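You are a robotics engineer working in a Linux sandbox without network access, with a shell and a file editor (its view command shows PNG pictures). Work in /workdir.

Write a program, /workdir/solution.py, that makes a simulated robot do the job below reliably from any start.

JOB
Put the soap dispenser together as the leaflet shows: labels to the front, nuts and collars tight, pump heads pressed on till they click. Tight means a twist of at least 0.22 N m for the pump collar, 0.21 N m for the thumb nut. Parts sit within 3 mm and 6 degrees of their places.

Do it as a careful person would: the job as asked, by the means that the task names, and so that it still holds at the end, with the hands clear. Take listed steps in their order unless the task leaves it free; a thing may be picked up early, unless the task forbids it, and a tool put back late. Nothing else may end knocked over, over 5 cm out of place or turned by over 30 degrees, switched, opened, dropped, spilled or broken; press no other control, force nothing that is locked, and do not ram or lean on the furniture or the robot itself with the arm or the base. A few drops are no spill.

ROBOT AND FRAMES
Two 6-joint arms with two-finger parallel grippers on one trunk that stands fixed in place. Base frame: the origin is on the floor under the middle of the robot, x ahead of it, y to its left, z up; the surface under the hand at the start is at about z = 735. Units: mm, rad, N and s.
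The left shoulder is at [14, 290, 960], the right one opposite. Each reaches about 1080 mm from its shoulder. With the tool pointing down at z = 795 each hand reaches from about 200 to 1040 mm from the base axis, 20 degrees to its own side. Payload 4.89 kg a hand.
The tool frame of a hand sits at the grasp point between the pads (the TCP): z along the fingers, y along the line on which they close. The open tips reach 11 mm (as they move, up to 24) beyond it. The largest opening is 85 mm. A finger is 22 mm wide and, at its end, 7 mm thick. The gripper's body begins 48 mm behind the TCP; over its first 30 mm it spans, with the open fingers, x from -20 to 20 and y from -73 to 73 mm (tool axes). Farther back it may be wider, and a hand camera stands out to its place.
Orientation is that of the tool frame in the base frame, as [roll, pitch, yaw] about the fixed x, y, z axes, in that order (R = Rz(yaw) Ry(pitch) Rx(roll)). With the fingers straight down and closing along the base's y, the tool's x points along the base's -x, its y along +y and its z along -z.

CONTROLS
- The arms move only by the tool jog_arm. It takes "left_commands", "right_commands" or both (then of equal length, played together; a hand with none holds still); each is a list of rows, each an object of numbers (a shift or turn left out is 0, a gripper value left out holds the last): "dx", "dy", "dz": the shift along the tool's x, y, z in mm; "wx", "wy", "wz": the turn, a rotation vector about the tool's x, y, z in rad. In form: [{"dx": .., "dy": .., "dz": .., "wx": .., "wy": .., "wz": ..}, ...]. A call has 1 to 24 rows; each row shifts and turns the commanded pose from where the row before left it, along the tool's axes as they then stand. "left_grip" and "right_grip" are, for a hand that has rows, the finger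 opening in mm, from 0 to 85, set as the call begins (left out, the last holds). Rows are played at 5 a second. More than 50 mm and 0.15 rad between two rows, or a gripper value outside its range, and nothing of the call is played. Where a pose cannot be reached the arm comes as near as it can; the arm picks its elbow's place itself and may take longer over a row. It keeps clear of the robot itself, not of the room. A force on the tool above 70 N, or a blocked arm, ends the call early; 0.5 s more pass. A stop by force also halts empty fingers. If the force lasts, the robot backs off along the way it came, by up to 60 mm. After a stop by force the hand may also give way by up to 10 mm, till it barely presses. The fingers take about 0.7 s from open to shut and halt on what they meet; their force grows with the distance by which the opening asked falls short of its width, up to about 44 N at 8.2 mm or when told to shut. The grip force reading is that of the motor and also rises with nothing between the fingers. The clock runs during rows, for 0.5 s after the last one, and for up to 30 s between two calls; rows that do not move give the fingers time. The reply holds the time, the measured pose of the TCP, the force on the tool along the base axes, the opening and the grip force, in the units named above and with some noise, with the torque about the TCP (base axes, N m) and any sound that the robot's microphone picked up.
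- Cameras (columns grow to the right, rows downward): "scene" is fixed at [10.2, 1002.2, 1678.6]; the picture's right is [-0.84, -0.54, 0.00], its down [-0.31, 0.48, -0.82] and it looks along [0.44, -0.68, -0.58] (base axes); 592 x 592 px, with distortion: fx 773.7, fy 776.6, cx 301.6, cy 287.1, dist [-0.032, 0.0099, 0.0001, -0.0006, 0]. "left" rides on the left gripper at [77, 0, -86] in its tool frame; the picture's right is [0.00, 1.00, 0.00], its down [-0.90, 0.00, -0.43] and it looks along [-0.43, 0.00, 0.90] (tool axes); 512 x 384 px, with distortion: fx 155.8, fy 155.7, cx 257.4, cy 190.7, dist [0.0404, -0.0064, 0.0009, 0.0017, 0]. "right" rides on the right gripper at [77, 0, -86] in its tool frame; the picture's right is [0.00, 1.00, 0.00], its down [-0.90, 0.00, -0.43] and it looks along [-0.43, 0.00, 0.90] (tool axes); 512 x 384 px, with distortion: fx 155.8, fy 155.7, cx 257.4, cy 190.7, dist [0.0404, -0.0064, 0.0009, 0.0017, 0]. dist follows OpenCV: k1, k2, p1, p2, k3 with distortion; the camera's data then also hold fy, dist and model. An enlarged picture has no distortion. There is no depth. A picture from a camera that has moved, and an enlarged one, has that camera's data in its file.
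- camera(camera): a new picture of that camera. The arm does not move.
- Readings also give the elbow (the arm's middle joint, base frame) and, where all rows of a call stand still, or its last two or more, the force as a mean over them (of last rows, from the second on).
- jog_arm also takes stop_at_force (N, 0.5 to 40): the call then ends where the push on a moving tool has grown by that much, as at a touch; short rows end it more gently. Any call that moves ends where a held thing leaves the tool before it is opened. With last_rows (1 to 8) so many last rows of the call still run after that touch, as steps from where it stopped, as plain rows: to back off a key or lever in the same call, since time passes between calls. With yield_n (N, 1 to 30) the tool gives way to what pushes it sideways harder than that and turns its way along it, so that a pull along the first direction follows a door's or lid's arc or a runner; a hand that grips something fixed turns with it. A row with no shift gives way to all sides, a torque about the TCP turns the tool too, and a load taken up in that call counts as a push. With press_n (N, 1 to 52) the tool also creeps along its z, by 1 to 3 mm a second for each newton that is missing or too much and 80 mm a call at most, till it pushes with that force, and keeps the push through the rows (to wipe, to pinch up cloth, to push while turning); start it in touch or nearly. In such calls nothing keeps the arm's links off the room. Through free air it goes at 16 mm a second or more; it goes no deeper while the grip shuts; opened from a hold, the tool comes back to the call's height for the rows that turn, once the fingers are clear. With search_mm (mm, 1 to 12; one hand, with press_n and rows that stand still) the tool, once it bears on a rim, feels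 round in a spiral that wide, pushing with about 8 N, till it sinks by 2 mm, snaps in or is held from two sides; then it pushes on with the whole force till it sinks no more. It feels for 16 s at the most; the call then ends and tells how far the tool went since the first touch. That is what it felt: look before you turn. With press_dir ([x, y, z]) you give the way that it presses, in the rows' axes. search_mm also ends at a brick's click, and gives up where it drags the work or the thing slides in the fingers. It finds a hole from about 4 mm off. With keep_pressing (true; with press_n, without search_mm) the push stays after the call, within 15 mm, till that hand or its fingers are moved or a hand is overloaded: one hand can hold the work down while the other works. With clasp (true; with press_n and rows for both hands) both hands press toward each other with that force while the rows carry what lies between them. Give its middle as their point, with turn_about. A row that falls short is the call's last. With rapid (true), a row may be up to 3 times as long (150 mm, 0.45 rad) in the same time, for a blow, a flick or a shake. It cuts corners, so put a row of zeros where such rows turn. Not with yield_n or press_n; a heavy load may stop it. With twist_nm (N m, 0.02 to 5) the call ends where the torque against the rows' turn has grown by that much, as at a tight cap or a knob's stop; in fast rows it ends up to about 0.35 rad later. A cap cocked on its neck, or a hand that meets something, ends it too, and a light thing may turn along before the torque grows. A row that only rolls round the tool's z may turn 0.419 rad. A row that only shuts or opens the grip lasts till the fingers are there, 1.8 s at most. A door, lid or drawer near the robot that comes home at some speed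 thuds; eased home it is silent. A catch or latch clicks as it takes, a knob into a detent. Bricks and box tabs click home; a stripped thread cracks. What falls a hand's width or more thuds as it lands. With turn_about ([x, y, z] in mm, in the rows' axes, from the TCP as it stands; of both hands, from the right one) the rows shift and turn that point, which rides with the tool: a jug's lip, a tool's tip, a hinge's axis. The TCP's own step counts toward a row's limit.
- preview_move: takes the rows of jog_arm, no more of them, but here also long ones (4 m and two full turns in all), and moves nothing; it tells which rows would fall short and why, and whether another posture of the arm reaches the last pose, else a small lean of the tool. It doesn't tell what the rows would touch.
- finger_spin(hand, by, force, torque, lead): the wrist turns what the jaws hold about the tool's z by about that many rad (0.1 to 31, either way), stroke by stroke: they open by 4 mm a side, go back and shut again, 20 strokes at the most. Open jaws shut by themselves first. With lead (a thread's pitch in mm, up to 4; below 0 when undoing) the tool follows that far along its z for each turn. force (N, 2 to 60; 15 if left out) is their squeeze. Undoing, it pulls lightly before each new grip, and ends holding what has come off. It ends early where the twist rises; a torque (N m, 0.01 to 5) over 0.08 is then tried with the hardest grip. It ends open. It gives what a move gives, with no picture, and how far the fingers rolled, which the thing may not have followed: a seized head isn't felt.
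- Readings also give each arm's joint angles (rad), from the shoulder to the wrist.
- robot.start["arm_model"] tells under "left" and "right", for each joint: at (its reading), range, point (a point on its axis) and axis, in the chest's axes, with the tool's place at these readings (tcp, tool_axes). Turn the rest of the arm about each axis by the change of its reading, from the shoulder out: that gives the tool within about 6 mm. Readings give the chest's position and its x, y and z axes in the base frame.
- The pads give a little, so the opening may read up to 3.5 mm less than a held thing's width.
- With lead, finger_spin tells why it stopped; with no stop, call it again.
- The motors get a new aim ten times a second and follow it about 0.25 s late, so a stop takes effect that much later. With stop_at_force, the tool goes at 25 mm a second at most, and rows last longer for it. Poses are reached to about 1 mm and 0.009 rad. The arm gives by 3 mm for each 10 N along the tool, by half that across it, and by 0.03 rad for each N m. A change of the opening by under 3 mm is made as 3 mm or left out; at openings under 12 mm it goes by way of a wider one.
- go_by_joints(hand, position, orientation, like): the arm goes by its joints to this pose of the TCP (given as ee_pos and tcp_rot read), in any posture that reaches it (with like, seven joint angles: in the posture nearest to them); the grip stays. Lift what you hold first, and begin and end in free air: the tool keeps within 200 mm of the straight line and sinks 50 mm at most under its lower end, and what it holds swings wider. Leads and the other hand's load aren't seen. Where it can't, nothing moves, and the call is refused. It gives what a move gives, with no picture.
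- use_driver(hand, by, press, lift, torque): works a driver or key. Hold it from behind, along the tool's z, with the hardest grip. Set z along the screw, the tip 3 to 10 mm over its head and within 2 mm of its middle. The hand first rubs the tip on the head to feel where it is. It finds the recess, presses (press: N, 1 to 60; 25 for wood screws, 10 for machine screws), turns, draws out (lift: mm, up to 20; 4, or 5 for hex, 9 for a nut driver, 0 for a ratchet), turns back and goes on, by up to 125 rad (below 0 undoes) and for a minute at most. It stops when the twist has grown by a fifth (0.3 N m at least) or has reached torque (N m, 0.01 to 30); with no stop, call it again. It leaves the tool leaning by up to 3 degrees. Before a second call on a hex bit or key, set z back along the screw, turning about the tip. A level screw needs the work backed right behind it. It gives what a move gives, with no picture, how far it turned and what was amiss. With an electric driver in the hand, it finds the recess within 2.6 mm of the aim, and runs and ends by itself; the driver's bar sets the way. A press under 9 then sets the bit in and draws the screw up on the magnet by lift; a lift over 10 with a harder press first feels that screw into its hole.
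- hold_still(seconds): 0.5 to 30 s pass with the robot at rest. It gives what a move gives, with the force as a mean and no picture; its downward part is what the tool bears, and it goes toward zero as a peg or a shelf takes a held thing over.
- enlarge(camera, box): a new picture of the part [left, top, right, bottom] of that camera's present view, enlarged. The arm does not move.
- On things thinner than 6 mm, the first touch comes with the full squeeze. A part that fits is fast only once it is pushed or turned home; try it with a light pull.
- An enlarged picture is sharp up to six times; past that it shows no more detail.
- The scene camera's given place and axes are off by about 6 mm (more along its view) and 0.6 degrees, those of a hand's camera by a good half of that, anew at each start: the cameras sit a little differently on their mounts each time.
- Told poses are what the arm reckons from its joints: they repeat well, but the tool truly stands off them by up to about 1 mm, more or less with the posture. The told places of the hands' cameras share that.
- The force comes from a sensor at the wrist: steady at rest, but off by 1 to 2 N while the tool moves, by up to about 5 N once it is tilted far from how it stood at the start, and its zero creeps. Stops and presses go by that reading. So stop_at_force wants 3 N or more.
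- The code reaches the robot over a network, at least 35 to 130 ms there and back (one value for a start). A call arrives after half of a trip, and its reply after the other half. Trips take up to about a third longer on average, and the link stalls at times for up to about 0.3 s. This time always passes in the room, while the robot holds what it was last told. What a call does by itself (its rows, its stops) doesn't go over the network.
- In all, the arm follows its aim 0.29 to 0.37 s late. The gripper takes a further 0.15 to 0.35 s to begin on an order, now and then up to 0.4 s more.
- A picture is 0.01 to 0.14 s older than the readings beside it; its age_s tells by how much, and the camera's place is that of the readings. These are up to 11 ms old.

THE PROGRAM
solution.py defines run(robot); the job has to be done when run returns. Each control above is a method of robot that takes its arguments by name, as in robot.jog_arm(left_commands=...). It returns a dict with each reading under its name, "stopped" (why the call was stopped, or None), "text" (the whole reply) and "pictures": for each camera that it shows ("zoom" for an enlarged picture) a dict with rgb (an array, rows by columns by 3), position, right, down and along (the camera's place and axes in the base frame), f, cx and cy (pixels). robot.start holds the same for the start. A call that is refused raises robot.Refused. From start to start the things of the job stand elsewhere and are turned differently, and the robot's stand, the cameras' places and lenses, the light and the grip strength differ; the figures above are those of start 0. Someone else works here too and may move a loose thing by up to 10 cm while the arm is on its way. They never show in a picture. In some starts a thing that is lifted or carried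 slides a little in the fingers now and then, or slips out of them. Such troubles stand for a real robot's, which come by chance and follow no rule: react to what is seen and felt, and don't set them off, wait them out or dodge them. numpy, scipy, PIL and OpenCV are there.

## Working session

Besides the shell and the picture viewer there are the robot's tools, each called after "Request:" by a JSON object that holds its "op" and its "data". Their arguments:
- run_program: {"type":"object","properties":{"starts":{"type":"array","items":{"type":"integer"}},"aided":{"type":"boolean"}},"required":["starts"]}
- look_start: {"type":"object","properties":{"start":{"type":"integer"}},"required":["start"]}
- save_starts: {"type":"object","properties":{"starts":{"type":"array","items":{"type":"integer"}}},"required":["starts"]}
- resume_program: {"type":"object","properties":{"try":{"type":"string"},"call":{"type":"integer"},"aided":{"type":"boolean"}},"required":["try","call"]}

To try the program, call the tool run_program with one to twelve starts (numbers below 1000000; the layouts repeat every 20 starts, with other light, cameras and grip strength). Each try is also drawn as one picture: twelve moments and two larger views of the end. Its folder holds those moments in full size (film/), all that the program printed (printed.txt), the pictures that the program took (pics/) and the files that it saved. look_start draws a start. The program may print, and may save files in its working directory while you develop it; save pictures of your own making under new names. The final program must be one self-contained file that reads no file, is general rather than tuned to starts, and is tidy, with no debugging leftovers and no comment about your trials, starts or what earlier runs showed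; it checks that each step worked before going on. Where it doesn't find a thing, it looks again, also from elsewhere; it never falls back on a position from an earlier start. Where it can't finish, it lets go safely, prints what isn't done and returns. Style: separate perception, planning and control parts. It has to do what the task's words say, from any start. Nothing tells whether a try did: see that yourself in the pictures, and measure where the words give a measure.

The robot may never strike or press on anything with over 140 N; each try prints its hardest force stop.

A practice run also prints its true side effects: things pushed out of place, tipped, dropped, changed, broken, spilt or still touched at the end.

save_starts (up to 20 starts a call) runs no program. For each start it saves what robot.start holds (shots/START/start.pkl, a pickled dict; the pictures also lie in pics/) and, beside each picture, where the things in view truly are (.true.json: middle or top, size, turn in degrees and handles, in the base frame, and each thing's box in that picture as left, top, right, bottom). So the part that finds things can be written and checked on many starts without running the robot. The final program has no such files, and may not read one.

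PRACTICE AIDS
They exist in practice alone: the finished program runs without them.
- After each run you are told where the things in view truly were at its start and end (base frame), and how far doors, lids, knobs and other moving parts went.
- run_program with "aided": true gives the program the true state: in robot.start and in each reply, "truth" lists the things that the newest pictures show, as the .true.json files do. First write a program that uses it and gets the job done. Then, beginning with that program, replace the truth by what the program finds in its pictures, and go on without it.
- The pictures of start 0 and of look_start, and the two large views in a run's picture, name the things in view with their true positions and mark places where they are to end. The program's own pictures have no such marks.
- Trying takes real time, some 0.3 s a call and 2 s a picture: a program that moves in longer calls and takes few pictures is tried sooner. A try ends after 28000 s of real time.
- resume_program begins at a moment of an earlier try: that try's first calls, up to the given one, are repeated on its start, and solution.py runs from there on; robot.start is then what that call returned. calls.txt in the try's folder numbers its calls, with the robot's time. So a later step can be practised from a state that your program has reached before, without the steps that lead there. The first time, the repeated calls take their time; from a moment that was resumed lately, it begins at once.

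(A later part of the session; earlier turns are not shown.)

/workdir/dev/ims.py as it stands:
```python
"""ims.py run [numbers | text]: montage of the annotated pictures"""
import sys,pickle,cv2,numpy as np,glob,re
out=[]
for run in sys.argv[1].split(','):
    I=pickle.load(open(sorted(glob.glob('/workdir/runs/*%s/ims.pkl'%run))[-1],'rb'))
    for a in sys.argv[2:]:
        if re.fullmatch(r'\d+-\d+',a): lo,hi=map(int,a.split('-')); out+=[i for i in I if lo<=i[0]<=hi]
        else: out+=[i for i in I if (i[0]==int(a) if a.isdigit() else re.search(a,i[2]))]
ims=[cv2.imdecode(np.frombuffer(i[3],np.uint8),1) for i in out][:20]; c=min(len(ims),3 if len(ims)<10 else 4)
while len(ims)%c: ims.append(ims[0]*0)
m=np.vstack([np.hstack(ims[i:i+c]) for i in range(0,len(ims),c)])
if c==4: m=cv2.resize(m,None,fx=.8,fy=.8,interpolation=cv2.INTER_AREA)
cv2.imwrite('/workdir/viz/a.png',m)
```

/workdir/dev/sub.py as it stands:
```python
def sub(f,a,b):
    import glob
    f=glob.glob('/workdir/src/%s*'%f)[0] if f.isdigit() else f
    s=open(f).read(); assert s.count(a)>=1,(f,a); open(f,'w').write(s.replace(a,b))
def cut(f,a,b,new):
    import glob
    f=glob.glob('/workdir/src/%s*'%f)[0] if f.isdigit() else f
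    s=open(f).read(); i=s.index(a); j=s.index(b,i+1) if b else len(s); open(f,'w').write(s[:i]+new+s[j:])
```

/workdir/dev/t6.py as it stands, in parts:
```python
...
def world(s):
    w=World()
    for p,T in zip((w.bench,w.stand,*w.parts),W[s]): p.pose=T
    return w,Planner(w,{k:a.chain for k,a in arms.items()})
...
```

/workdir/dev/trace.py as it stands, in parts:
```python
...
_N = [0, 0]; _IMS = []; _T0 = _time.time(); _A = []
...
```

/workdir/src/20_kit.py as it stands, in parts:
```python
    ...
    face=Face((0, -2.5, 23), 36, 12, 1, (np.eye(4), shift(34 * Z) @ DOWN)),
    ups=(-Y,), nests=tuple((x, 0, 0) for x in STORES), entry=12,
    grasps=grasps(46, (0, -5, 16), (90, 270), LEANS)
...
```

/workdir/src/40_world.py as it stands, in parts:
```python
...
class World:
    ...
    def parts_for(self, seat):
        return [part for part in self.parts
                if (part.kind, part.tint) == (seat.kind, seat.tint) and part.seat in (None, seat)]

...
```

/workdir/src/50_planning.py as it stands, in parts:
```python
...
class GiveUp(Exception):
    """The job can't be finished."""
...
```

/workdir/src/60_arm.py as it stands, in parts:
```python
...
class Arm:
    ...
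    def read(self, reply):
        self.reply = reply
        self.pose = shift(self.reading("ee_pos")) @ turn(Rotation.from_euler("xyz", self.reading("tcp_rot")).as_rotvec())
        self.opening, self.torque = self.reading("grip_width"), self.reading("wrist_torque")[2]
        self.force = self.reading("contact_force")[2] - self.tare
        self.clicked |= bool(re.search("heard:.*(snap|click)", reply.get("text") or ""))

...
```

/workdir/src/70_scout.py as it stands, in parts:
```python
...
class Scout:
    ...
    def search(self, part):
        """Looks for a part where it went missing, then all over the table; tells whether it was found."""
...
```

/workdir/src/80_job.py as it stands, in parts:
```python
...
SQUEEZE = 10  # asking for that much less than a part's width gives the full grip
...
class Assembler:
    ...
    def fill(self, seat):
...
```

```bash
cd /workdir && cat src/80_job.py; cat dev/trace.py dev/build.py
```

```text
# =============================================================================
# Control: handling the parts
# =============================================================================

SQUEEZE = 10  # asking for that much less than a part's width gives the full grip
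STROKE = 2.8  # the wrist rolls that far to either side when it screws
NUDGES = [np.zeros(3)] * 2 + [radius * np.array([np.cos(angle), np.sin(angle), 0])
                              for radius, step in ((0.9, 1.0), (1.8, 0.6)) for angle in spaced(2 * np.pi, step)]


class Fitter:
    """Picks, places and fastens single parts."""

    def __init__(self, scout):
        self.scout, self.world, self.planner = scout, scout.world, scout.planner
        self.arm = scout.arms["left"]  # the one that worked last

    def bring(self, parts, seat):
        """Takes the handiest of the parts to the seat or, if no single grasp does, to a resting place on the way."""
        ready = [part for part in parts if mountable(part.kind, part.pose)]
        for part in ready:
            self.scout.find_front(part)
        seats = equivalents(seat.kind, raised(self.world.seat_pose(seat), seat.kind.fall))
        for part in ready:
            if self.world.rests_on(part, seat):
                return None
            if plan := self.planner.transfer(part, part.pose, seats):
                self.pick(part, plan)
                return self.mount(seat, plan.goal)
        for part in parts:
            if plan := self.planner.relay(part, seats):
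                self.pick(part, plan)
                return self.set_down(plan.goal)
        raise lost(parts[0], "lies where the hand has no room")

    def look_at(self, part, reach=None):
        """Updates a part's pose from where the hand is, and looks again if it has moved."""
        for _ in range(4):
            before = part.body.middle
            if not self.world.follow(part, [self.arm.look(before, 1.3 * part.kind.shape.radius)], reach):
                raise lost(part, "isn't where it should be")
            if length(part.body.middle - before) < 2:
                return

    def pick(self, part, plan):
        arm = self.arm = self.scout.arms[plan.side]
        grasp, planned = plan.grasp, part.pose @ plan.grasp.tool
        self.scout.travel(arm, planned @ shift(-HOVER * Z), grasp.opening)
        self.look_at(part)
        tool = part.pose @ grasp.tool
        distance, angle = gap(planned, tool)
        if distance > 5 or angle > 0.15:
            raise Setback(f"the {part} has moved")
        self.close_in(tool, grasp, part)
        missed = origin(inverse(arm.pose) @ tool) * (1, 0, 1)
        arm.part, arm.grasp, arm.hold = part, grasp, shift(missed + grasp.aside * Y) @ inverse(grasp.tool)
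        part.misses.clear()
        arm.move(raised(arm.aim, part.kind.entry + 15), 15)

    def close_in(self, tool, grasp, part):
        """Goes from the hover to the part and grips it."""
        arm = self.arm
        trim = arm.settle(tool @ shift(-(HOVER - 10) * Z))
        if not arm.feel(trim @ tool, 8, 5) or gap(arm.pose, tool)[0] < 2:
            arm.grip(grasp.width - SQUEEZE)
            if -4.5 < arm.opening - grasp.width < 5:
                return
            arm.grip(grasp.opening)
        part.misses.append(tool)
        arm.move(tool @ shift(-HOVER * Z))
        raise Setback(f"the fingers didn't get hold of the {part}")

    def check_hold(self):
        """Looks whether the part has slid down between the pads, at any time since it was lifted."""
        arm, load = self.arm, self.arm.load
        then, now = (-tool[2, :3] * (1, 0, 1) for tool in (arm.part.pose @ inverse(arm.hold), arm.pose))
        ways = unit(np.linspace(now, then, 1 + int(angle_between(then, now) / 0.2))) @ arm.pose[:3, :3].T
        view = arm.look(load.middle, load.shape.radius + 8)
        match = find_in_hand(view, load, ways)
        if match.score > max(arm.part.kind.clear, score([view], load, (), 0.1) + 0.12):
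            if gap(match.pose, load.pose)[0] > 1.8:
                arm.hold = inverse(arm.pose) @ match.pose

    def mount(self, seat, goal):
        """Puts the held part onto its seat and lets go of it."""
        arm, part, kind = self.arm, self.arm.part, seat.kind
        goal = self.line_up(seat, goal)
        if not self.insert(goal @ inverse(arm.hold)):
            goal = self.line_up(seat, goal)
            if not self.insert(goal @ inverse(arm.hold)):
                raise Setback(f"the {part} doesn't go in")
        if kind.push_on:
            arm.push(kind.push_on, arm.pose[2, 3] - kind.entry)
            part.clicked = arm.clicked
        self.release(raised(goal, (0 if part.clicked else kind.proud) - kind.fall))
        if not self.world.rests_on(part, seat):
            raise lost(part, "doesn't sit right")

    def line_up(self, seat, goal):
        """Hovers over the seat till what it sees of the part and the seat agrees with that; returns the goal."""
        arm, world, kind = self.arm, self.world, seat.kind
        for _ in range(5):
            hover = raised(goal, kind.entry + HOVER) @ inverse(arm.hold)
            self.scout.travel(arm, shift(-kind.peek * X) @ hover)
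            self.check_hold()
            view = self.scout.find_stand(arm, origin(goal) + kind.entry * Z)
            if view and world.base_of(seat):
                world.follow(world.base_of(seat), [view], 2)
            goal = raised(aligned(kind, world.seat_pose(seat), goal), kind.fall)
            distance, angle = gap(hover, raised(goal, kind.entry + HOVER) @ inverse(arm.hold))
            if view and distance < 6 and angle < 0.1:
                return goal
        raise Setback("the stand doesn't stay where it is")

    def insert(self, seated):
        """Lowers the held part, trying a little to the sides if it catches; tells whether it went in."""
        arm, kind = self.arm, self.arm.part.kind
        arm.move(raised(seated, kind.entry + HOVER))
        height = kind.entry + 4
        trim = arm.settle(raised(seated, height))
        for index, nudge in enumerate(NUDGES):
            aim = shift(nudge) @ trim @ seated
            if index:
                arm.play([raised(arm.aim, height + 2 - (arm.aim - seated)[2, 3]), raised(aim, height + 2)])
            arm.feel(raised(aim, kind.proud - kind.push / 3), kind.push + (3 if index else 0))
            height = arm.pose[2, 3] - seated[2, 3]
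            if height < min(kind.proud + 6, (kind.proud + kind.entry) / 2) or arm.clicked:
                return True
        arm.move(raised(seated, kind.entry + HOVER), 15)
        return False

    def set_down(self, goal):
        arm, kind = self.arm, self.arm.part.kind
        self.scout.travel(arm, raised(goal, kind.entry + 25) @ inverse(arm.hold))
        self.check_hold()
        tool = goal @ inverse(arm.hold)
        arm.move(raised(tool, kind.entry + 25))
        trim = arm.settle(raised(tool, kind.entry + 3))
        arm.feel(trim @ raised(tool, -4), 4)
        self.release(goal)

    def release(self, expected):
        """Lets go, backs away and looks where the part has come to rest."""
        arm = self.arm
        part, arm.part = arm.part, None
        part.pose = expected
        arm.play([raised(arm.aim, arm.pose[2, 3] - arm.aim[2, 3])])
        arm.grip(arm.grasp.width + SLACK)
        arm.move(arm.aim @ shift(-HOVER * Z), 20)
        self.look_at(part, 8)

    def free_hand(self):
        """Sets down what the hand still holds."""
        if self.arm.part:
            self.set_down(self.planner.refuge(self.arm.side, self.arm.part, self.arm.grasp, self.arm.hold))

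    def fasten(self, part):
        if part.kind.pitch:
            self.screw(part)
        elif part.kind.push_on and not part.clicked:
            self.press(part)

    def screw(self, part):
        """Turns a nut or collar down its thread, stroke by stroke, till it is tight."""
        kind, grasp = part.kind, part.kind.grasps[0]
        arm = self.arm = self.scout.arms[self.planner.over(origin(part.pose @ grasp.tool), self.arm.side)]

        def wound_back():
            return arm.chain.rolled(placed(DOWN, origin(part.pose @ grasp.tool)), STROKE * arm.chain.mirror)

        self.scout.travel(arm, raised(wound_back(), HOVER), grasp.opening)
        self.confirm(part)
        self.close_in(wound_back(), grasp, part)
        try:
            tight = self.wind_down(part, grasp)
        finally:
            arm.grip(grasp.opening)
        arm.move(raised(arm.aim, HOVER))
        height = self.world.off_seat(part, part.seat)[1]
        if not tight or height > 2.5:
            raise lost(part, "isn't screwed home")
        part.pose = raised(part.pose, -height)
        self.confirm(part)

    def wind_down(self, part, grasp):
        """Makes strokes, following the thread down; tells whether the part got tight."""
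        arm, kind = self.arm, part.kind
        for _ in range(int(1.2 * kind.proud / kind.pitch) + 4):
            start, height = arm.aim, self.world.off_seat(part, part.seat)[1]
            tight = self.stroke(kind, height / kind.lead)
            angle = 2 * STROKE - self.turn_left
            advance = min(angle * kind.lead, height)
            part.pose = raised(part.pose, -advance)
            if tight:
                return True
            arm.grip(grasp.opening)
            arm.twist(-angle, 0.4, 0, 0.5)
            arm.move(raised(start, -advance))
            arm.grip(grasp.width - SQUEEZE)
        return False

    @property
    def turn_left(self):
        return STROKE + self.arm.chain.mirror * self.arm.chain.roll(self.arm.aim)

    def stroke(self, kind, thread_left):
        """Turns as far as the wrist goes, slowly near the thread's end; tells whether the part got tight."""
        arm, slow_from = self.arm, max(self.turn_left - thread_left + 1.2, 0)
        while self.turn_left > 0.05:
            if self.turn_left - slow_from > 0.3:
                free = arm.twist(self.turn_left - slow_from, 0.4, kind.lead, kind.torque)
            else:
                free = arm.twist(min(self.turn_left, 1.2), 0.05, kind.lead, kind.torque)
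            if (not free or arm.torque > kind.torque / 2) and self.tighten(kind):
                return True
        return False

    def tighten(self, kind):
        """Turns on in small steps while the part resists; tells whether it took the twist that makes it tight."""
        arm, torques = self.arm, []
        while len(torques) < (24 if max(torques, default=0) > kind.torque / 2 else 5) and self.turn_left > -0.1:
            arm.twist(0.02, 0.02, kind.lead, 1)
            torques.append(arm.torque)
            if len(torques) > 1 and min(torques[-2:]) > 1.4 * kind.torque:
                return True
        return len(torques) == 24 and sorted(torques)[-4] > 1.15 * kind.torque

    def confirm(self, part):
        """Makes sure that a mounted part is on its seat, right under the hand."""
        before = part.pose
        view = self.scout.find_stand(self.arm, part.body.middle)
        if not view or gap(before, part.pose)[0] > 4:
            raise Setback("the stand has moved")
        if not self.world.follow(part, [view], 4) or not self.world.rests_on(part, part.seat):
            raise lost(part, "isn't on its seat")

    def press(self, part):
        """Presses a pump head down with the shut fingers till it clicks."""
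        top = (0, 0, part.kind.shape.points[:, 2].max() + fingertip(0))
        arm = self.arm = self.scout.arms[self.planner.over(apply(part.pose, top), self.arm.side)]
        upright = arm.chain.rolled(placed(DOWN, apply(part.pose, top)), arm.chain.roll(arm.aim))
        self.scout.travel(arm, raised(upright, HOVER), 50)
        self.confirm(part)
        arm.grip(0)
        tool = placed(upright, apply(part.pose, top))
        trim = arm.settle(raised(tool, 10))
        height = self.world.off_seat(part, part.seat)[1]
        floor = tool[2, 3] - height
        arm.feel(trim @ raised(tool, -8), 10, 2)
        for force in (30, 60):
            arm.push(force, floor - 3)
            if home := arm.clicked or arm.force > 25 and abs(arm.pose[2, 3] - floor) < 1:
                break
        arm.move(raised(tool, 8), 6)
        arm.move(raised(tool, HOVER), opening=50)
        if not home:
            raise lost(part, "doesn't click")
        part.pose, part.clicked = raised(part.pose, -height), True
        self.confirm(part)


# =============================================================================
# Control: the job
# =============================================================================

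PATIENCE = 20  # setbacks that one step of the leaflet may have


class Assembler:
    def __init__(self, robot):
        self.scout = Scout(robot)
        self.world, self.fitter = self.scout.world, Fitter(self.scout)
        self.done = set()

    def assemble(self):
        self.persist(self.scout.survey)
        for step in LEAFLET:
            self.persist(self.fill_all, deque(seat for seat in step if seat not in self.done))

    def persist(self, action, *arguments):
        """Tries something till it works, each time beginning with an empty hand."""
        for _ in range(PATIENCE):
            try:
                self.fitter.free_hand()
                return action(*arguments)
            except Setback as setback:
                print(f"Trying again: {setback}.")
        raise GiveUp("a step keeps going wrong")

    def fill_all(self, waiting):
        """Fills the seats of one step; a seat that gives trouble goes to the end of the queue."""
        while waiting:
            waiting.rotate(-1)
            self.fill(waiting[-1])
            self.done.add(waiting.pop())

    def fill(self, seat):
        for _ in range(6):
            parts = self.world.parts_for(seat)
            for part in parts:
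                if part.pose is None:
                    self.scout.search(part)
            parts = [part for part in parts if part.pose is not None]
            if not parts:
                raise GiveUp(f"a {seat.kind.name} is nowhere to be seen")
            parts.sort(key=lambda part: gap(part.pose, self.world.seat_pose(seat))[0])
            if parts[0].seat or self.world.rests_on(parts[0], seat):
                parts[0].seat = seat
                return self.fitter.fasten(parts[0])
            self.fitter.bring(parts, seat)
        raise Setback(f"the {seat.kind.name} can't be turned the right way")

    def withdraw(self):
        """Lets go of what is still held, at need right where it is, and takes the hands away."""
        with suppress(Setback, GiveUp):
            self.fitter.free_hand()
        arm = self.fitter.arm
        with suppress(Setback):
            if arm.part:
                arm.feel(raised(arm.aim, TABLE - arm.aim[2, 3]), 4, 5)
                self.fitter.release(arm.load.pose)
        for arm in (arm, *self.scout.arms.values()):
            with suppress(Setback):
                self.scout.travel(arm, arm.chain.home)

    def report(self):
        for seat in SEATS:
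            if seat not in self.done:
                column = ("left", "middle", "right")[int(np.sign(seat.place[0])) + 1]
                print(f"Not done: the {column} {seat.kind.name}.")


def run(robot):
    assembler = Assembler(robot)
    try:
        assembler.assemble()
    except GiveUp as reason:
        print(f"Giving up: {reason}.")
    finally:
        assembler.withdraw()
        assembler.report()


# ---- development trace (not part of the final program) ----
import time as _time, pickle as _pickle, traceback as _tb, os as _os
np.set_printoptions(precision=2, suppress=True, linewidth=200)
def heading(v): return float(np.arctan2(v[1], v[0]))
_N = [0, 0]; _IMS = []; _T0 = _time.time(); _A = []
def _pp(T): return '(%.1f %.1f %.1f yaw %.1f tilt %.1f)' % (*origin(T), heading(T[:3, 0]) / DEG, angle_between(T[:3, 2], Z) / DEG)
def _draw(v, items, covers, text):
    im = (255 * (v.rgb[:, :, ::-1] / 255.) ** .7).astype(np.uint8).copy()
    for b in items:
        for p in v.project(v.outline(b, covers)[0]): cv2.circle(im, tuple(np.round(p * 16).astype(int)), 8, (0, 0, 255), -1, cv2.LINE_AA, 4)
    _N[1] += 1
    cv2.putText(im, '%d/%d %s' % (_N[1], _N[0], text), (4, 14), 0, .5, (255, 0, 0), 1, cv2.LINE_AA)
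    _IMS.append((_N[1], _N[0], text, cv2.imencode('.jpg', im, [1, 85])[1].tobytes()))
    return _N[1]
_TRUTH = []; _LAST = ['']
def _true(kind, b):
    c = [t for t in _TRUTH if kind.name.split()[-1] in t['name'].split()[-1]]
    if not c: return ''
    t = min(c, key=lambda t: length(t['centre'] - b.middle))
    return 'TRUE d%s yaw %s tilt %s' % (t['centre'] - b.middle, t['yaw'], t['tilt'])
class _Robot:
    def __init__(s, r): s.r = r; s.start = r.start; s.Refused = r.Refused
    def __getattr__(s, name):
        def call(**k):
            a = _A[0].fitter.arm if _A else None
            if name == 'jog_arm' and _FUSE and a.part and len(k) == 1 and a.side + '_commands' in k:
                c, g = a.side + '_commands', a.side + '_grip'; _FUSE[0] -= len(k[c])
                if _FUSE[0] < 0:
                    s.r.jog_arm(**{c: k[c][:max(1, len(k[c]) + _FUSE.pop())]}); s.r.jog_arm(**{c: [{'dx': 0}], g: a.grasp.width + 4}); _N[0] += 2
                    k = {c: [{'dx': 0}], g: a.grasp.width - SQUEEZE}; print('DROP', a.part)
            r = getattr(s.r, name)(**k); _N[0] += 1
            if name == 'enlarge': _TRUTH[:] = (lambda t: t['things'] if isinstance(t, dict) else t)(r.get('truth') or []) + (_TRUTH if _LAST[0] == 'enlarge' else [])
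            _LAST[0] = name
            if name == 'jog_arm':
                a = 'left' if 'left_commands' in k else 'right'
                heard = [l for l in r['text'].split('\n') if 'heard' in l]
                opts = {x.split('_')[-1]: round(y, 2) for x, y in k.items() if 'comm' not in x}
                print('    #%d t%.0f %s n%d %s p%s F%s Mz%.2f w%.1f g%.0f %s %s' % (_N[0], r['time_s'], a[0], len(k[a + '_commands']), opts or '', r[a + '_ee_pos'], r[a + '_contact_force'], r[a + '_wrist_torque'][2], r[a + '_grip_width'], r[a + '_gripper_force'], ('STOP ' + r['stopped'].split('): ')[-1][:50]) if r['stopped'] else '', heard or ''))
            return r
        return call
def _wrap(cls, name, after):
    f = getattr(cls, name)
    def g(self, *a, **k):
        return after(f, self, *a, **k)
    setattr(cls, name, g)
_near = find_near
def find_near(views, kind, body, covers, reach, yaw_reach, **o):
    ms = _near(views, kind, body, covers, reach, yaw_reach, **o); m = ms[0]
    n = [_draw(v, [body.at(m.pose)], covers, '%s %.2f' % (kind.name, m.score)) for v in views] if yaw_reach else ''
    print('  near', kind.name, n, 'score %.2f' % m.score, _pp(m.pose), 'moved', origin(m.pose) - origin(body.pose), '%.1f' % (gap(m.pose, body.pose)[1] / DEG), _true(kind, Body(kind.shape, m.pose)))
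    return ms
_inhand = find_in_hand; _HAND = []
def find_in_hand(view, load, ways):
    m = _inhand(view, load, ways); kind = _A[0].fitter.arm.part.kind; _HAND.append((_N[0], kind.name, load.tint, load.pose, ways)); _pickle.dump(_HAND, open('hand.pkl', 'wb'))
    print('  inhand', kind.name, _draw(view, [load.at(m.pose)], (), 'hand %s %.2f' % (kind.name, m.score)), 'score %.2f was %.2f' % (m.score, score([view], load, (), .1)), origin(m.pose - load.pose), _true(kind, load))
    return m
def _pin(f, self, part, views, sighting):
    t = _time.process_time(); _keep(); r = f(self, part, views, sighting); b = part.body.at(part.pose if r else _BEST[0].pose if _BEST else sighting.pose)
    print('  PIN #%d' % _N[0], part, r, 'from %.2f' % sighting.score, _pp(sighting.pose), 'to %.2f' % (_BEST[0].score if _BEST else 0), _pp(b.pose), [_draw(v, [b], self.bodies(part), 'pin %s' % part) for v in views], _true(part.kind, b), 'cpu %.0f' % (_time.process_time() - t))
    return r
_wrap(World, 'pin_down', _pin); _BEST = []
def _adopt(f, self, matches, least):
    _BEST[:] = matches[:1]; r = f(self, matches, least)
    if least != self.kind.clear: print('  adopt', self, r, [round(m.score, 2) for m in matches[:4]], _pp(matches[0].pose) if matches else '')
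    return r
_wrap(Part, 'adopt', _adopt)
def _sight(f, self, part, views, spots, ups):
    t = _time.process_time(); ms = f(self, part, views, spots, ups)
    if part.lost_at is not None and np.ptp(spots[:, 0]) > 200: print('  sight #%d' % _N[0], part, [(round(m.score, 2), *part.body.at(m.pose).middle.round().astype(int).tolist()) for m in ms[:4]], [_draw(v, [part.body.at(m.pose) for m in ms[:1]], (), 'search %s' % part) for v in views], [(x['centre'], x['tilt']) for x in _TRUTH[:16] if x['name'].split()[-1] == part.kind.name.split()[-1]], 'cpu %.0f' % (_time.process_time() - t))
    return ms
_wrap(World, 'sightings', _sight)
def _wind(f, self, part, grasp):
    r = f(self, part, grasp); print('   final height', self.world.off_seat(part, part.seat)[1], 'Mz%.2f' % self.arm.torque); return r
_wrap(Fitter, 'wind_down', _wind)
def _say(f, self, *a, **k):
    print(f.__name__.upper(), '#%d' % _N[0], *[_pp(x) if isinstance(x, np.ndarray) and x.shape == (4, 4) else '%s w%d tilt %.0f' % (x.side, x.grasp.width, angle_between(x.grasp.tool[:3, 2], -Z) / DEG) if isinstance(x, Transfer) else (x.kind.name, x.place) if isinstance(x, Seat) else x if isinstance(x, Part) else '' for x in a], 'real %.0f' % (_time.time() - _T0))
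    if f.__name__ in ('pick', 'screw', 'press', 'search', 'inspect'): _keep()
    return f(self, *a, **k)
for _n in ('pick', 'mount', 'set_down', 'screw', 'press', 'inspect'):
    if hasattr(Fitter, _n): _wrap(Fitter, _n, _say)
def _play(f, self, path, *a, **k):
    r = f(self, path, *a, **k)
    if r and gap(self.pose, self.aim)[0] > 8 and len(path) > 2: print('  SHORT', _pp(self.aim), _pp(self.pose), [l for l in self.reply['text'].split('\n') if not l.startswith(('left_', 'right_', 'time_s', 'chest'))], self.reading('joint angles'))
    return r
_wrap(Arm, 'play', _play)
_cal = calibrate; _CAL = []
def calibrate(views, body):
    _CAL.append(([dict(rgb=v.rgb, focal=v.focal, centre=v.centre, pose=v.pose.copy(), grey=v.grey, tool=v.blinds[0].pose) for v in views], body.pose))
    m, b = _cal(views, body); print('  calib', origin(m), turn_of(m) / DEG, _pp(b.pose), [round(score([v], b), 2) for v in views]); _pickle.dump(_CAL, open('cal.pkl', 'wb'))
    return m, b
for _n in ('search',): _wrap(Scout, _n, _say)
_STATES = {}
_SEATS = [s for st in LEAFLET for s in st]
def _keep():
    if not _A: return
    a = _A[0]; w = a.world
    _STATES[_N[0]] = copy.deepcopy(([{**{k: v for k, v in vars(p).items() if k != 'kind'}, 'seat': None if p.seat is None else _SEATS.index(p.seat)} for p in (w.bench, w.stand, *w.parts)], {s: (x.mount, x.grey) for s, x in a.scout.arms.items()}, [_SEATS.index(s) for s in a.done]))
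def _init(f, self, robot):
    f(self, robot); _A.append(self)
    if _RESUME:
        parts, arms, done = _pickle.loads(_RESUME); w = self.world; self.done = {_SEATS[i] for i in done}
        for p, d in zip((w.bench, w.stand, *w.parts), parts): vars(p).update(d); p.seat = None if p.seat is None else _SEATS[p.seat]
        for s, x in self.scout.arms.items(): x.mount, x.grey = arms[s]
        self.scout.survey = lambda: None
_wrap(Assembler, '__init__', _init)
_FUSE = []; _RNG = []
def _closein(f, self, tool, grasp, part):
    f(self, tool, grasp, part); _FUSE[:] = []
    if not _RNG: _RNG.append(np.random.default_rng(int(self.arm.grey.sum() * 1000 + self.arm.first_pose[0, 3])))
    if _DROPS.get(part.kind.name.split()[-1], 0) > 0 and part.seat is None and part.lost_at is None:
        _DROPS[part.kind.name.split()[-1]] -= 1; _FUSE.append(int(_RNG[0].integers(1, 15 + part.kind.entry / 15)))
_wrap(Fitter, 'close_in', _closein)
def _nofuse(f, self): _FUSE[:] = []; return f(self)
_wrap(Fitter, 'check_hold', _nofuse)
_run = run
def run(robot):
    if _RESUME: robot.start['pictures'] = {s: robot.camera(camera=s)['pictures'][s] for s in ('left', 'right')}; robot.start.update(_pickle.loads(_MODEL)); _N[0] = _CALL + 2
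    try: _run(_Robot(robot))
    except BaseException: print(_tb.format_exc())
    _keep()
    _pickle.dump(_IMS, open('ims.pkl', 'wb')); _pickle.dump(_STATES, open('states.pkl', 'wb'))
    print('real %.0f' % (_time.time() - _T0)); print('.' * 2600)
if 'steps' in _DROPS: LEAFLET = LEAFLET[:_DROPS['steps']]
def _fill(f, self, waiting):
    try: return f(self, waiting)
    except GiveUp as e:
        if not _DROPS: raise
        print('Giving up (harness goes on):', e); waiting.pop(); return _fill(f, self, waiting)
_wrap(Assembler, 'fill_all', _fill)
import os,glob,sys,pickle
s='\n\n'.join(open(f).read() for f in sorted(glob.glob('/workdir/src/*.py')))
if sys.argv[1:2]!=['final']:
    s+='\n_RESUME=None\n_DROPS=dict(%s)\n'%os.environ.get('DROPS','')
    if len(sys.argv)>2:
        st=pickle.load(open('/workdir/shots/0/start.pkl','rb'))
        s+='_RESUME=%r\n_CALL=%s\n_MODEL=%r\n'%(pickle.dumps(pickle.load(open(sys.argv[1]+'/states.pkl','rb'))[int(sys.argv[2])]),sys.argv[2],pickle.dumps({k:st[k] for k in ('arm_model','chest position')}))
    s+=open('/workdir/dev/trace.py').read()
compile(s,'solution.py','exec'); open('/workdir/solution.py','w').write(s)
```

```bash
cd /workdir && ls runs | tr '\n' ' '; echo; grep -H "slipped\|left the tool" runs/01[6-9]*/printed.txt runs/02[0-3]*/printed.txt | cut -c1-170 | head -30; cat dev/data.py dev/sub.py dev/story.sh dev/sum.sh dev/lib.py
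```

```text
002_start1 003_start1 004_start2 005_start5 006_start5 007_start5 008_start5 009_start5 010_start5 011_start5 012_start5 013_start100 013_start101 013_start108 013_start110 013_start114 013_start115 014_start100 014_start5 015_start101 015_start102 015_start103 015_start5 016_start101 016_start104 016_start5 017_start103 017_start104 017_start106 017_start107 017_start108 017_start109 018_start111 018_start112 018_start113 018_start116 018_start117 018_start118 018_start119 018_start120 018_start121 018_start122 018_start125 018_start134 019_start118 020_start118 021_start118 022_start118 023_start118 024_start119 024_start125 024_start130 024_start135 
runs/018_start112/printed.txt:Trying again: the purple bottle slipped out of the fingers.
runs/018_start113/printed.txt:    #360 t617 l n17  p[563.6, 344.8, 940.1] F[-0.3, -0.1, -0.4] Mz-0.02 w18.0 g0 STOP the held thing left the tool; the commanded pose i ['h
runs/018_start113/printed.txt:Trying again: the thumb nut slipped out of the fingers.
runs/018_start121/printed.txt:    #714 t1278 r n22  p[750.7, -63.3, 1008.7] F[0.0, 0.6, 0.1] Mz0.00 w15.6 g0 STOP the held thing left the tool; the commanded pose i ['hea
runs/018_start121/printed.txt:Trying again: the pump head slipped out of the fingers.
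"""records of the recorded runs: (run, tag, kind, views, fitted pose, truth, state)"""
exec(open('/workdir/dev/lib.py').read())
import re,json,os
KINDS={k.name:k for k in (TAG,BOTTLE,BAR,NUT,COLLAR,PUMP,HEAD,STAND,BENCH)}
class Run:
    def __init__(s,name):
        s.name=name; d=s.d='/workdir/runs/'+name
        calls=[int(l.split()[0]) for l in open(d+'/calls.txt') if l.split()[-1]=='enlarge']
        s.files=dict(zip(calls,sorted(glob.glob(d+'/pics/*_zoom.png'),key=lambda f:int(os.path.basename(f).split('_')[0]))))
        s.call={i[0]:i[1] for i in pickle.load(open(d+'/ims.pkl','rb'))}
        s.states=pickle.load(open(d+'/states.pkl','rb')); s.arms=s.states[max(s.states)][1]
        cal=pickle.load(open(d+'/cal.pkl','rb'))
        s.cam={side:inverse(c[0][0]['tool'])@c[0][0]['pose'] for side,c in zip(('left','right'),(cal[0],cal[-1]))}
        s.lines=open(d+'/printed.txt').read().split('\n'); s.jog={}
        for l in s.lines:
            m=re.match(r'    #(\d+) t\S+ (\w) .* w([\d.]+) g',l)
            if m: s.jog[int(m[1])]=({'l':'left','r':'right'}[m[2]],float(m[3]))
    def view(s,call):
        f=s.files[call]; p=json.load(open(f[:-3]+'json')); p['rgb']=cv2.imread(f)[:,:,::-1].copy()
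        side,w=s.jog[max(c for c in s.jog if c<call)]; mount,grey=s.arms[side]
        v=View(p,mount,grey,[]); v.tool=v.pose@inverse(mount)@inverse(s.cam[side]); v.blinds=[Body(hand_shape(round(w)),v.tool)]; v.call=call
        return v
    def world(s,call,after=False):
        c=[k for k in s.states if (k>=call if after else k<=call)]; c=(min(c) if after else max(c)) if c else min(s.states)
        w=World()
        for p,d in zip((w.bench,w.stand,*w.parts),s.states[c][0]):
            p.pose=d['pose']; p.seat=None if d['seat'] is None else SEATS[d['seat']]
        return w
    def nears(s,pat):
        for l in s.lines:
            m=re.match(r'  near (%s) \[(\d+)\] score (\S+) \((\S+) (\S+) (\S+) yaw (\S+) tilt (\S+)\)(?:.*TRUE d\[(.*?)\] yaw (\S+) tilt (\S+))?'%pat,l)
            if m and float(m[8])<1: yield dict(kind=KINDS[m[1]],n=int(m[2]),call=s.call[int(m[2])],score=float(m[3]),pose=shift(*map(float,(m[4],m[5],m[6])))@turn(float(m[7])*DEG*Z),d=np.array(m[9].split(),float) if m[9] else None,yaw=float(m[10]) if m[9] else None)
def runs(pat='01[78]'): return [Run(os.path.basename(d)) for d in sorted(glob.glob('/workdir/runs/%s_start*'%pat))]
def tint_of(v,b):
    px=v.project(b.points[::5]*.7+.3*b.middle)
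    return max(COLOURS,key=lambda t:sample(v.tinted(t).astype(np.float32),px[None]).mean())
def sub(f,a,b):
    import glob
    f=glob.glob('/workdir/src/%s*'%f)[0] if f.isdigit() else f
    s=open(f).read(); assert s.count(a)>=1,(f,a); open(f,'w').write(s.replace(a,b))
def cut(f,a,b,new):
    import glob
    f=glob.glob('/workdir/src/%s*'%f)[0] if f.isdigit() else f
    s=open(f).read(); i=s.index(a); j=s.index(b,i+1) if b else len(s); open(f,'w').write(s[:i]+new+s[j:])
#!/bin/bash
for d in /workdir/runs/$1*; do echo "== $(basename $d) $(grep ^real $d/printed.txt)"; grep -nE "^(DROP|PICK|SET_DOWN|Trying|Giving|.*Error)|PIN|sight #" $d/printed.txt | sed -E 's/ real [0-9]+//; s/yaw //g; s/tilt //g; s/Trying again: the/>/; s/\.[0-9]([ )])/\1/g' | grep -v "slipped" | cut -c1-${2:-210} | sed -n "${3:-1,60}p"; done
#!/bin/bash
for d in /workdir/runs/$1_start*; do echo "== $(basename $d) mounts $(grep -c ^MOUNT $d/printed.txt) snaps $(grep -c snap $d/printed.txt) $(grep ^real $d/printed.txt) h $(grep 'final height' $d/printed.txt | awk '{printf "%.2f ",$3}') T $(grep 'final height' $d/printed.txt | grep -oE 'Mz[-0-9.]+' | cut -c3- | tr '\n' ' ')"; grep -nE "SHORT|Trying|Giving|Error|heard: [^s]|Not done|passed|SLID" $d/printed.txt | cut -c1-${2:-170} | awk -F: '{k=$0; sub(/^[0-9]+:/,"",k); if(k!=p) print; p=k}' | head -${3:-10}; done
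import glob,pickle,time,sys
for _f in sorted(glob.glob('/workdir/src/*.py')): exec(compile(open(_f).read(),_f,'exec'))
np.set_printoptions(precision=2,suppress=True,linewidth=200)
def draw(v,items,z=1,g=.7,covers=(),text=''):
    im=cv2.resize((255*(v.rgb[:,:,::-1]/255.)**g).astype(np.uint8),None,fx=z,fy=z,interpolation=cv2.INTER_CUBIC)
    for b in items:
        P,o,_=v.outline(b,covers)
        for p in v.project(P): cv2.circle(im,tuple(np.round(((p+.5)*z-.5)*16).astype(int)),10,(0,0,255),-1,cv2.LINE_AA,4)
    if text: cv2.putText(im,text,(4,14),0,.45,(255,0,0),1,cv2.LINE_AA)
    return im
def mont(ims,name,cols=3):
    ims=list(ims)
    while len(ims)%cols: ims.append(ims[0]*0)
    cv2.imwrite(name,np.vstack([np.hstack(ims[i:i+cols]) for i in range(0,len(ims),cols)]))
def pp(T): return '(%.1f %.1f %.1f | yaw %.1f tilt %.1f)'%(*origin(T),heading(T[:3,0])/DEG,angle_between(T[:3,2],Z)/DEG)
def heading(v): return float(np.arctan2(v[1],v[0]))
def wrap(a): return (a+np.pi)%(2*np.pi)-np.pi
```

```bash
cd /workdir && cat > /tmp/e1.py <<'EOF'
exec(open('/workdir/dev/sub.py').read())
sub('dev/trace.py',"k = {c: [{'dx': 0}], g: a.grasp.width - SQUEEZE}; print('DROP', a.part)\n            r = getattr(s.r, name)(**k); _N[0] += 1\n",
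 "k = {c: [{'dx': 0}], g: a.grasp.width - SQUEEZE}; print('DROP', a.part); fell = True\n            r = getattr(s.r, name)(**k); _N[0] += 1\n            if fell: r['stopped'] = 'the held thing left the tool'\n")
sub('dev/trace.py',"            a = _A[0].fitter.arm if _A else None\n","            a = _A[0].fitter.arm if _A else None; fell = False\n")
sub('20',"ups=(-Y,), nests","ups=(-Y, Z), nests")
sub('80',"""        while waiting:
            waiting.rotate(-1)
""","""        while waiting:
            waiting.rotate(-1)
""")
cut('80',"    def fill(self, seat):","            parts.sort(key",'''    def fill(self, seat):
        for _ in range(6):
            for part in self.world.missing:
                if part.kind is seat.kind:
                    self.scout.search(part)
            parts = [part for part in self.world.parts_for(seat) if part.pose is not None]
            if not parts:
                raise GiveUp(f"a {seat.kind.name} is nowhere to be seen")
''')
EOF
python3 /tmp/e1.py; bash dev/story.sh 024_start130 260 '1,30p'
```

```text
== 024_start130 real 920sed: -e expression #1, char 6: extra characters after command
```

```bash
cd /workdir && bash dev/story.sh 024_start130 230 '1,34' | grep -v "sight #" ; ls runs/024_start130 | head; ls runs/024_start130/pics | wc -l; df -h /workdir | tail -1
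```

```text
== 024_start130 real 920
46:PICK #42 green name tag right w46 0
55:DROP green name tag
58:PICK #52 orange name tag right w46 0
61:> right arm fell short of its goal.
62:PICK #53 purple name tag right w46 0
71:DROP purple name tag
77:> right arm fell short of its goal.
78:PICK #64 orange name tag right w46 0
87:DROP orange name tag
93:> right arm fell short of its goal.
133:Giving up (harness goes on): a name tag is nowhere to be seen
144:  PIN #139 orange name tag True from 0.77 (509 -236 747 -93 0) to 0.86 (510 -237 747 -93 0) [32, 33, 34] TRUE d[0.02 0.09 0.  ] -94 1 cpu 8
145:PICK #139 orange name tag right w46 0
cal.pkl
calls.txt
film
film.png
hand.pkl
ims.pkl
pics
printed.txt
solution.py
states.pkl
282
/dev/vda        252G  2.1G   80G   3% /
```

```bash
cd /workdir && grep -E "PIN" runs/024_*/printed.txt | cut -c1-260; grep -E "sight #(82|164) " runs/024_start130/printed.txt | cut -c1-420
```

```text
runs/024_start130/printed.txt:  PIN #139 orange name tag True from 0.77 (509.9 -236.7 747.0 yaw -93.6 tilt 0.0) to 0.86 (510.0 -237.1 747.0 yaw -93.4 tilt 0.0) [32, 33, 34] TRUE d[0.02 0.09 0.  ] yaw -94.0 tilt 1 cpu 8
runs/024_start130/printed.txt:  PIN #212 purple name tag False from 0.37 (548.6 -306.1 749.5 yaw 80.9 tilt 90.0) to 0.10 (538.6 -304.9 760.1 yaw 82.2 tilt 102.0) [63, 64, 65] TRUE d[-8.24 -1.   11.45] yaw -98.0 tilt 26 cpu 8
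runs/024_start130/printed.txt:  PIN #219 purple name tag False from 0.36 (484.0 -313.3 749.5 yaw -96.7 tilt 90.0) to 0.12 (482.0 -296.3 749.5 yaw -97.9 tilt 90.0) [66, 67, 68] TRUE d[15.12 -4.32 18.5 ] yaw -98.0 tilt 26 cpu 8
runs/024_start130/printed.txt:  PIN #227 purple name tag False from 0.29 (526.8 435.4 737.5 yaw 134.3 tilt 90.0) to 0.00 (510.6 -236.4 747.0 yaw -92.7 tilt 0.0) [69, 70, 71] TRUE d[  3.45 -66.55   4.  ] yaw -98.0 tilt 26 cpu 10
runs/024_start130/printed.txt:  PIN #286 purple bottle True from 0.71 (446.7 359.3 762.0 yaw -134.2 tilt 90.0) to 0.83 (447.3 359.1 762.0 yaw -134.0 tilt 90.0) [84, 85, 86] TRUE d[ 0.54 -0.29 -0.  ] yaw -44.0 tilt 90 cpu 11
runs/024_start130/printed.txt:  PIN #355 green bottle True from 0.63 (674.7 218.2 747.0 yaw -4.8 tilt 0.0) to 0.69 (674.7 218.1 747.0 yaw -5.0 tilt 0.0) [102, 103, 104] TRUE d[ 0.33 -0.13 -0.5 ] yaw -5.0 tilt 0 cpu 11
runs/024_start130/printed.txt:  PIN #402 lock bar True from 0.92 (519.7 -10.6 757.0 yaw -91.9 tilt 0.0) to 0.91 (519.6 -10.8 757.0 yaw -91.8 tilt 0.0) [115, 116, 117] TRUE d[ 0.39 -0.17 -0.5 ] yaw -92.0 tilt 0 cpu 18
  sight #82 green name tag [(0.17, 560, -130, 749), (0.17, 560, -130, 749), (0.04, 590, -148, 749), (0.0, 510, -237, 764)] [6, 7, 8] [([576.0, -130.0, 764.0], 0), ([510.0, -237.0, 764.0], 1), ([514.0, -303.0, 768.0], 26)] cpu 2
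  sight #164 purple name tag [(0.14, 509, -300, 757), (0.14, 509, -300, 757), (0.11, 512, -306, 749), (0.11, 512, -306, 749)] [40, 41, 42] [([576.0, -130.0, 764.0], 0), ([627.0, -16.0, 776.0], 0), ([514.0, -303.0, 768.0], 26)] cpu 2
```

```bash
cd /workdir && python3 dev/ims.py 024_start130 63-68
```

```text
(no output)
```

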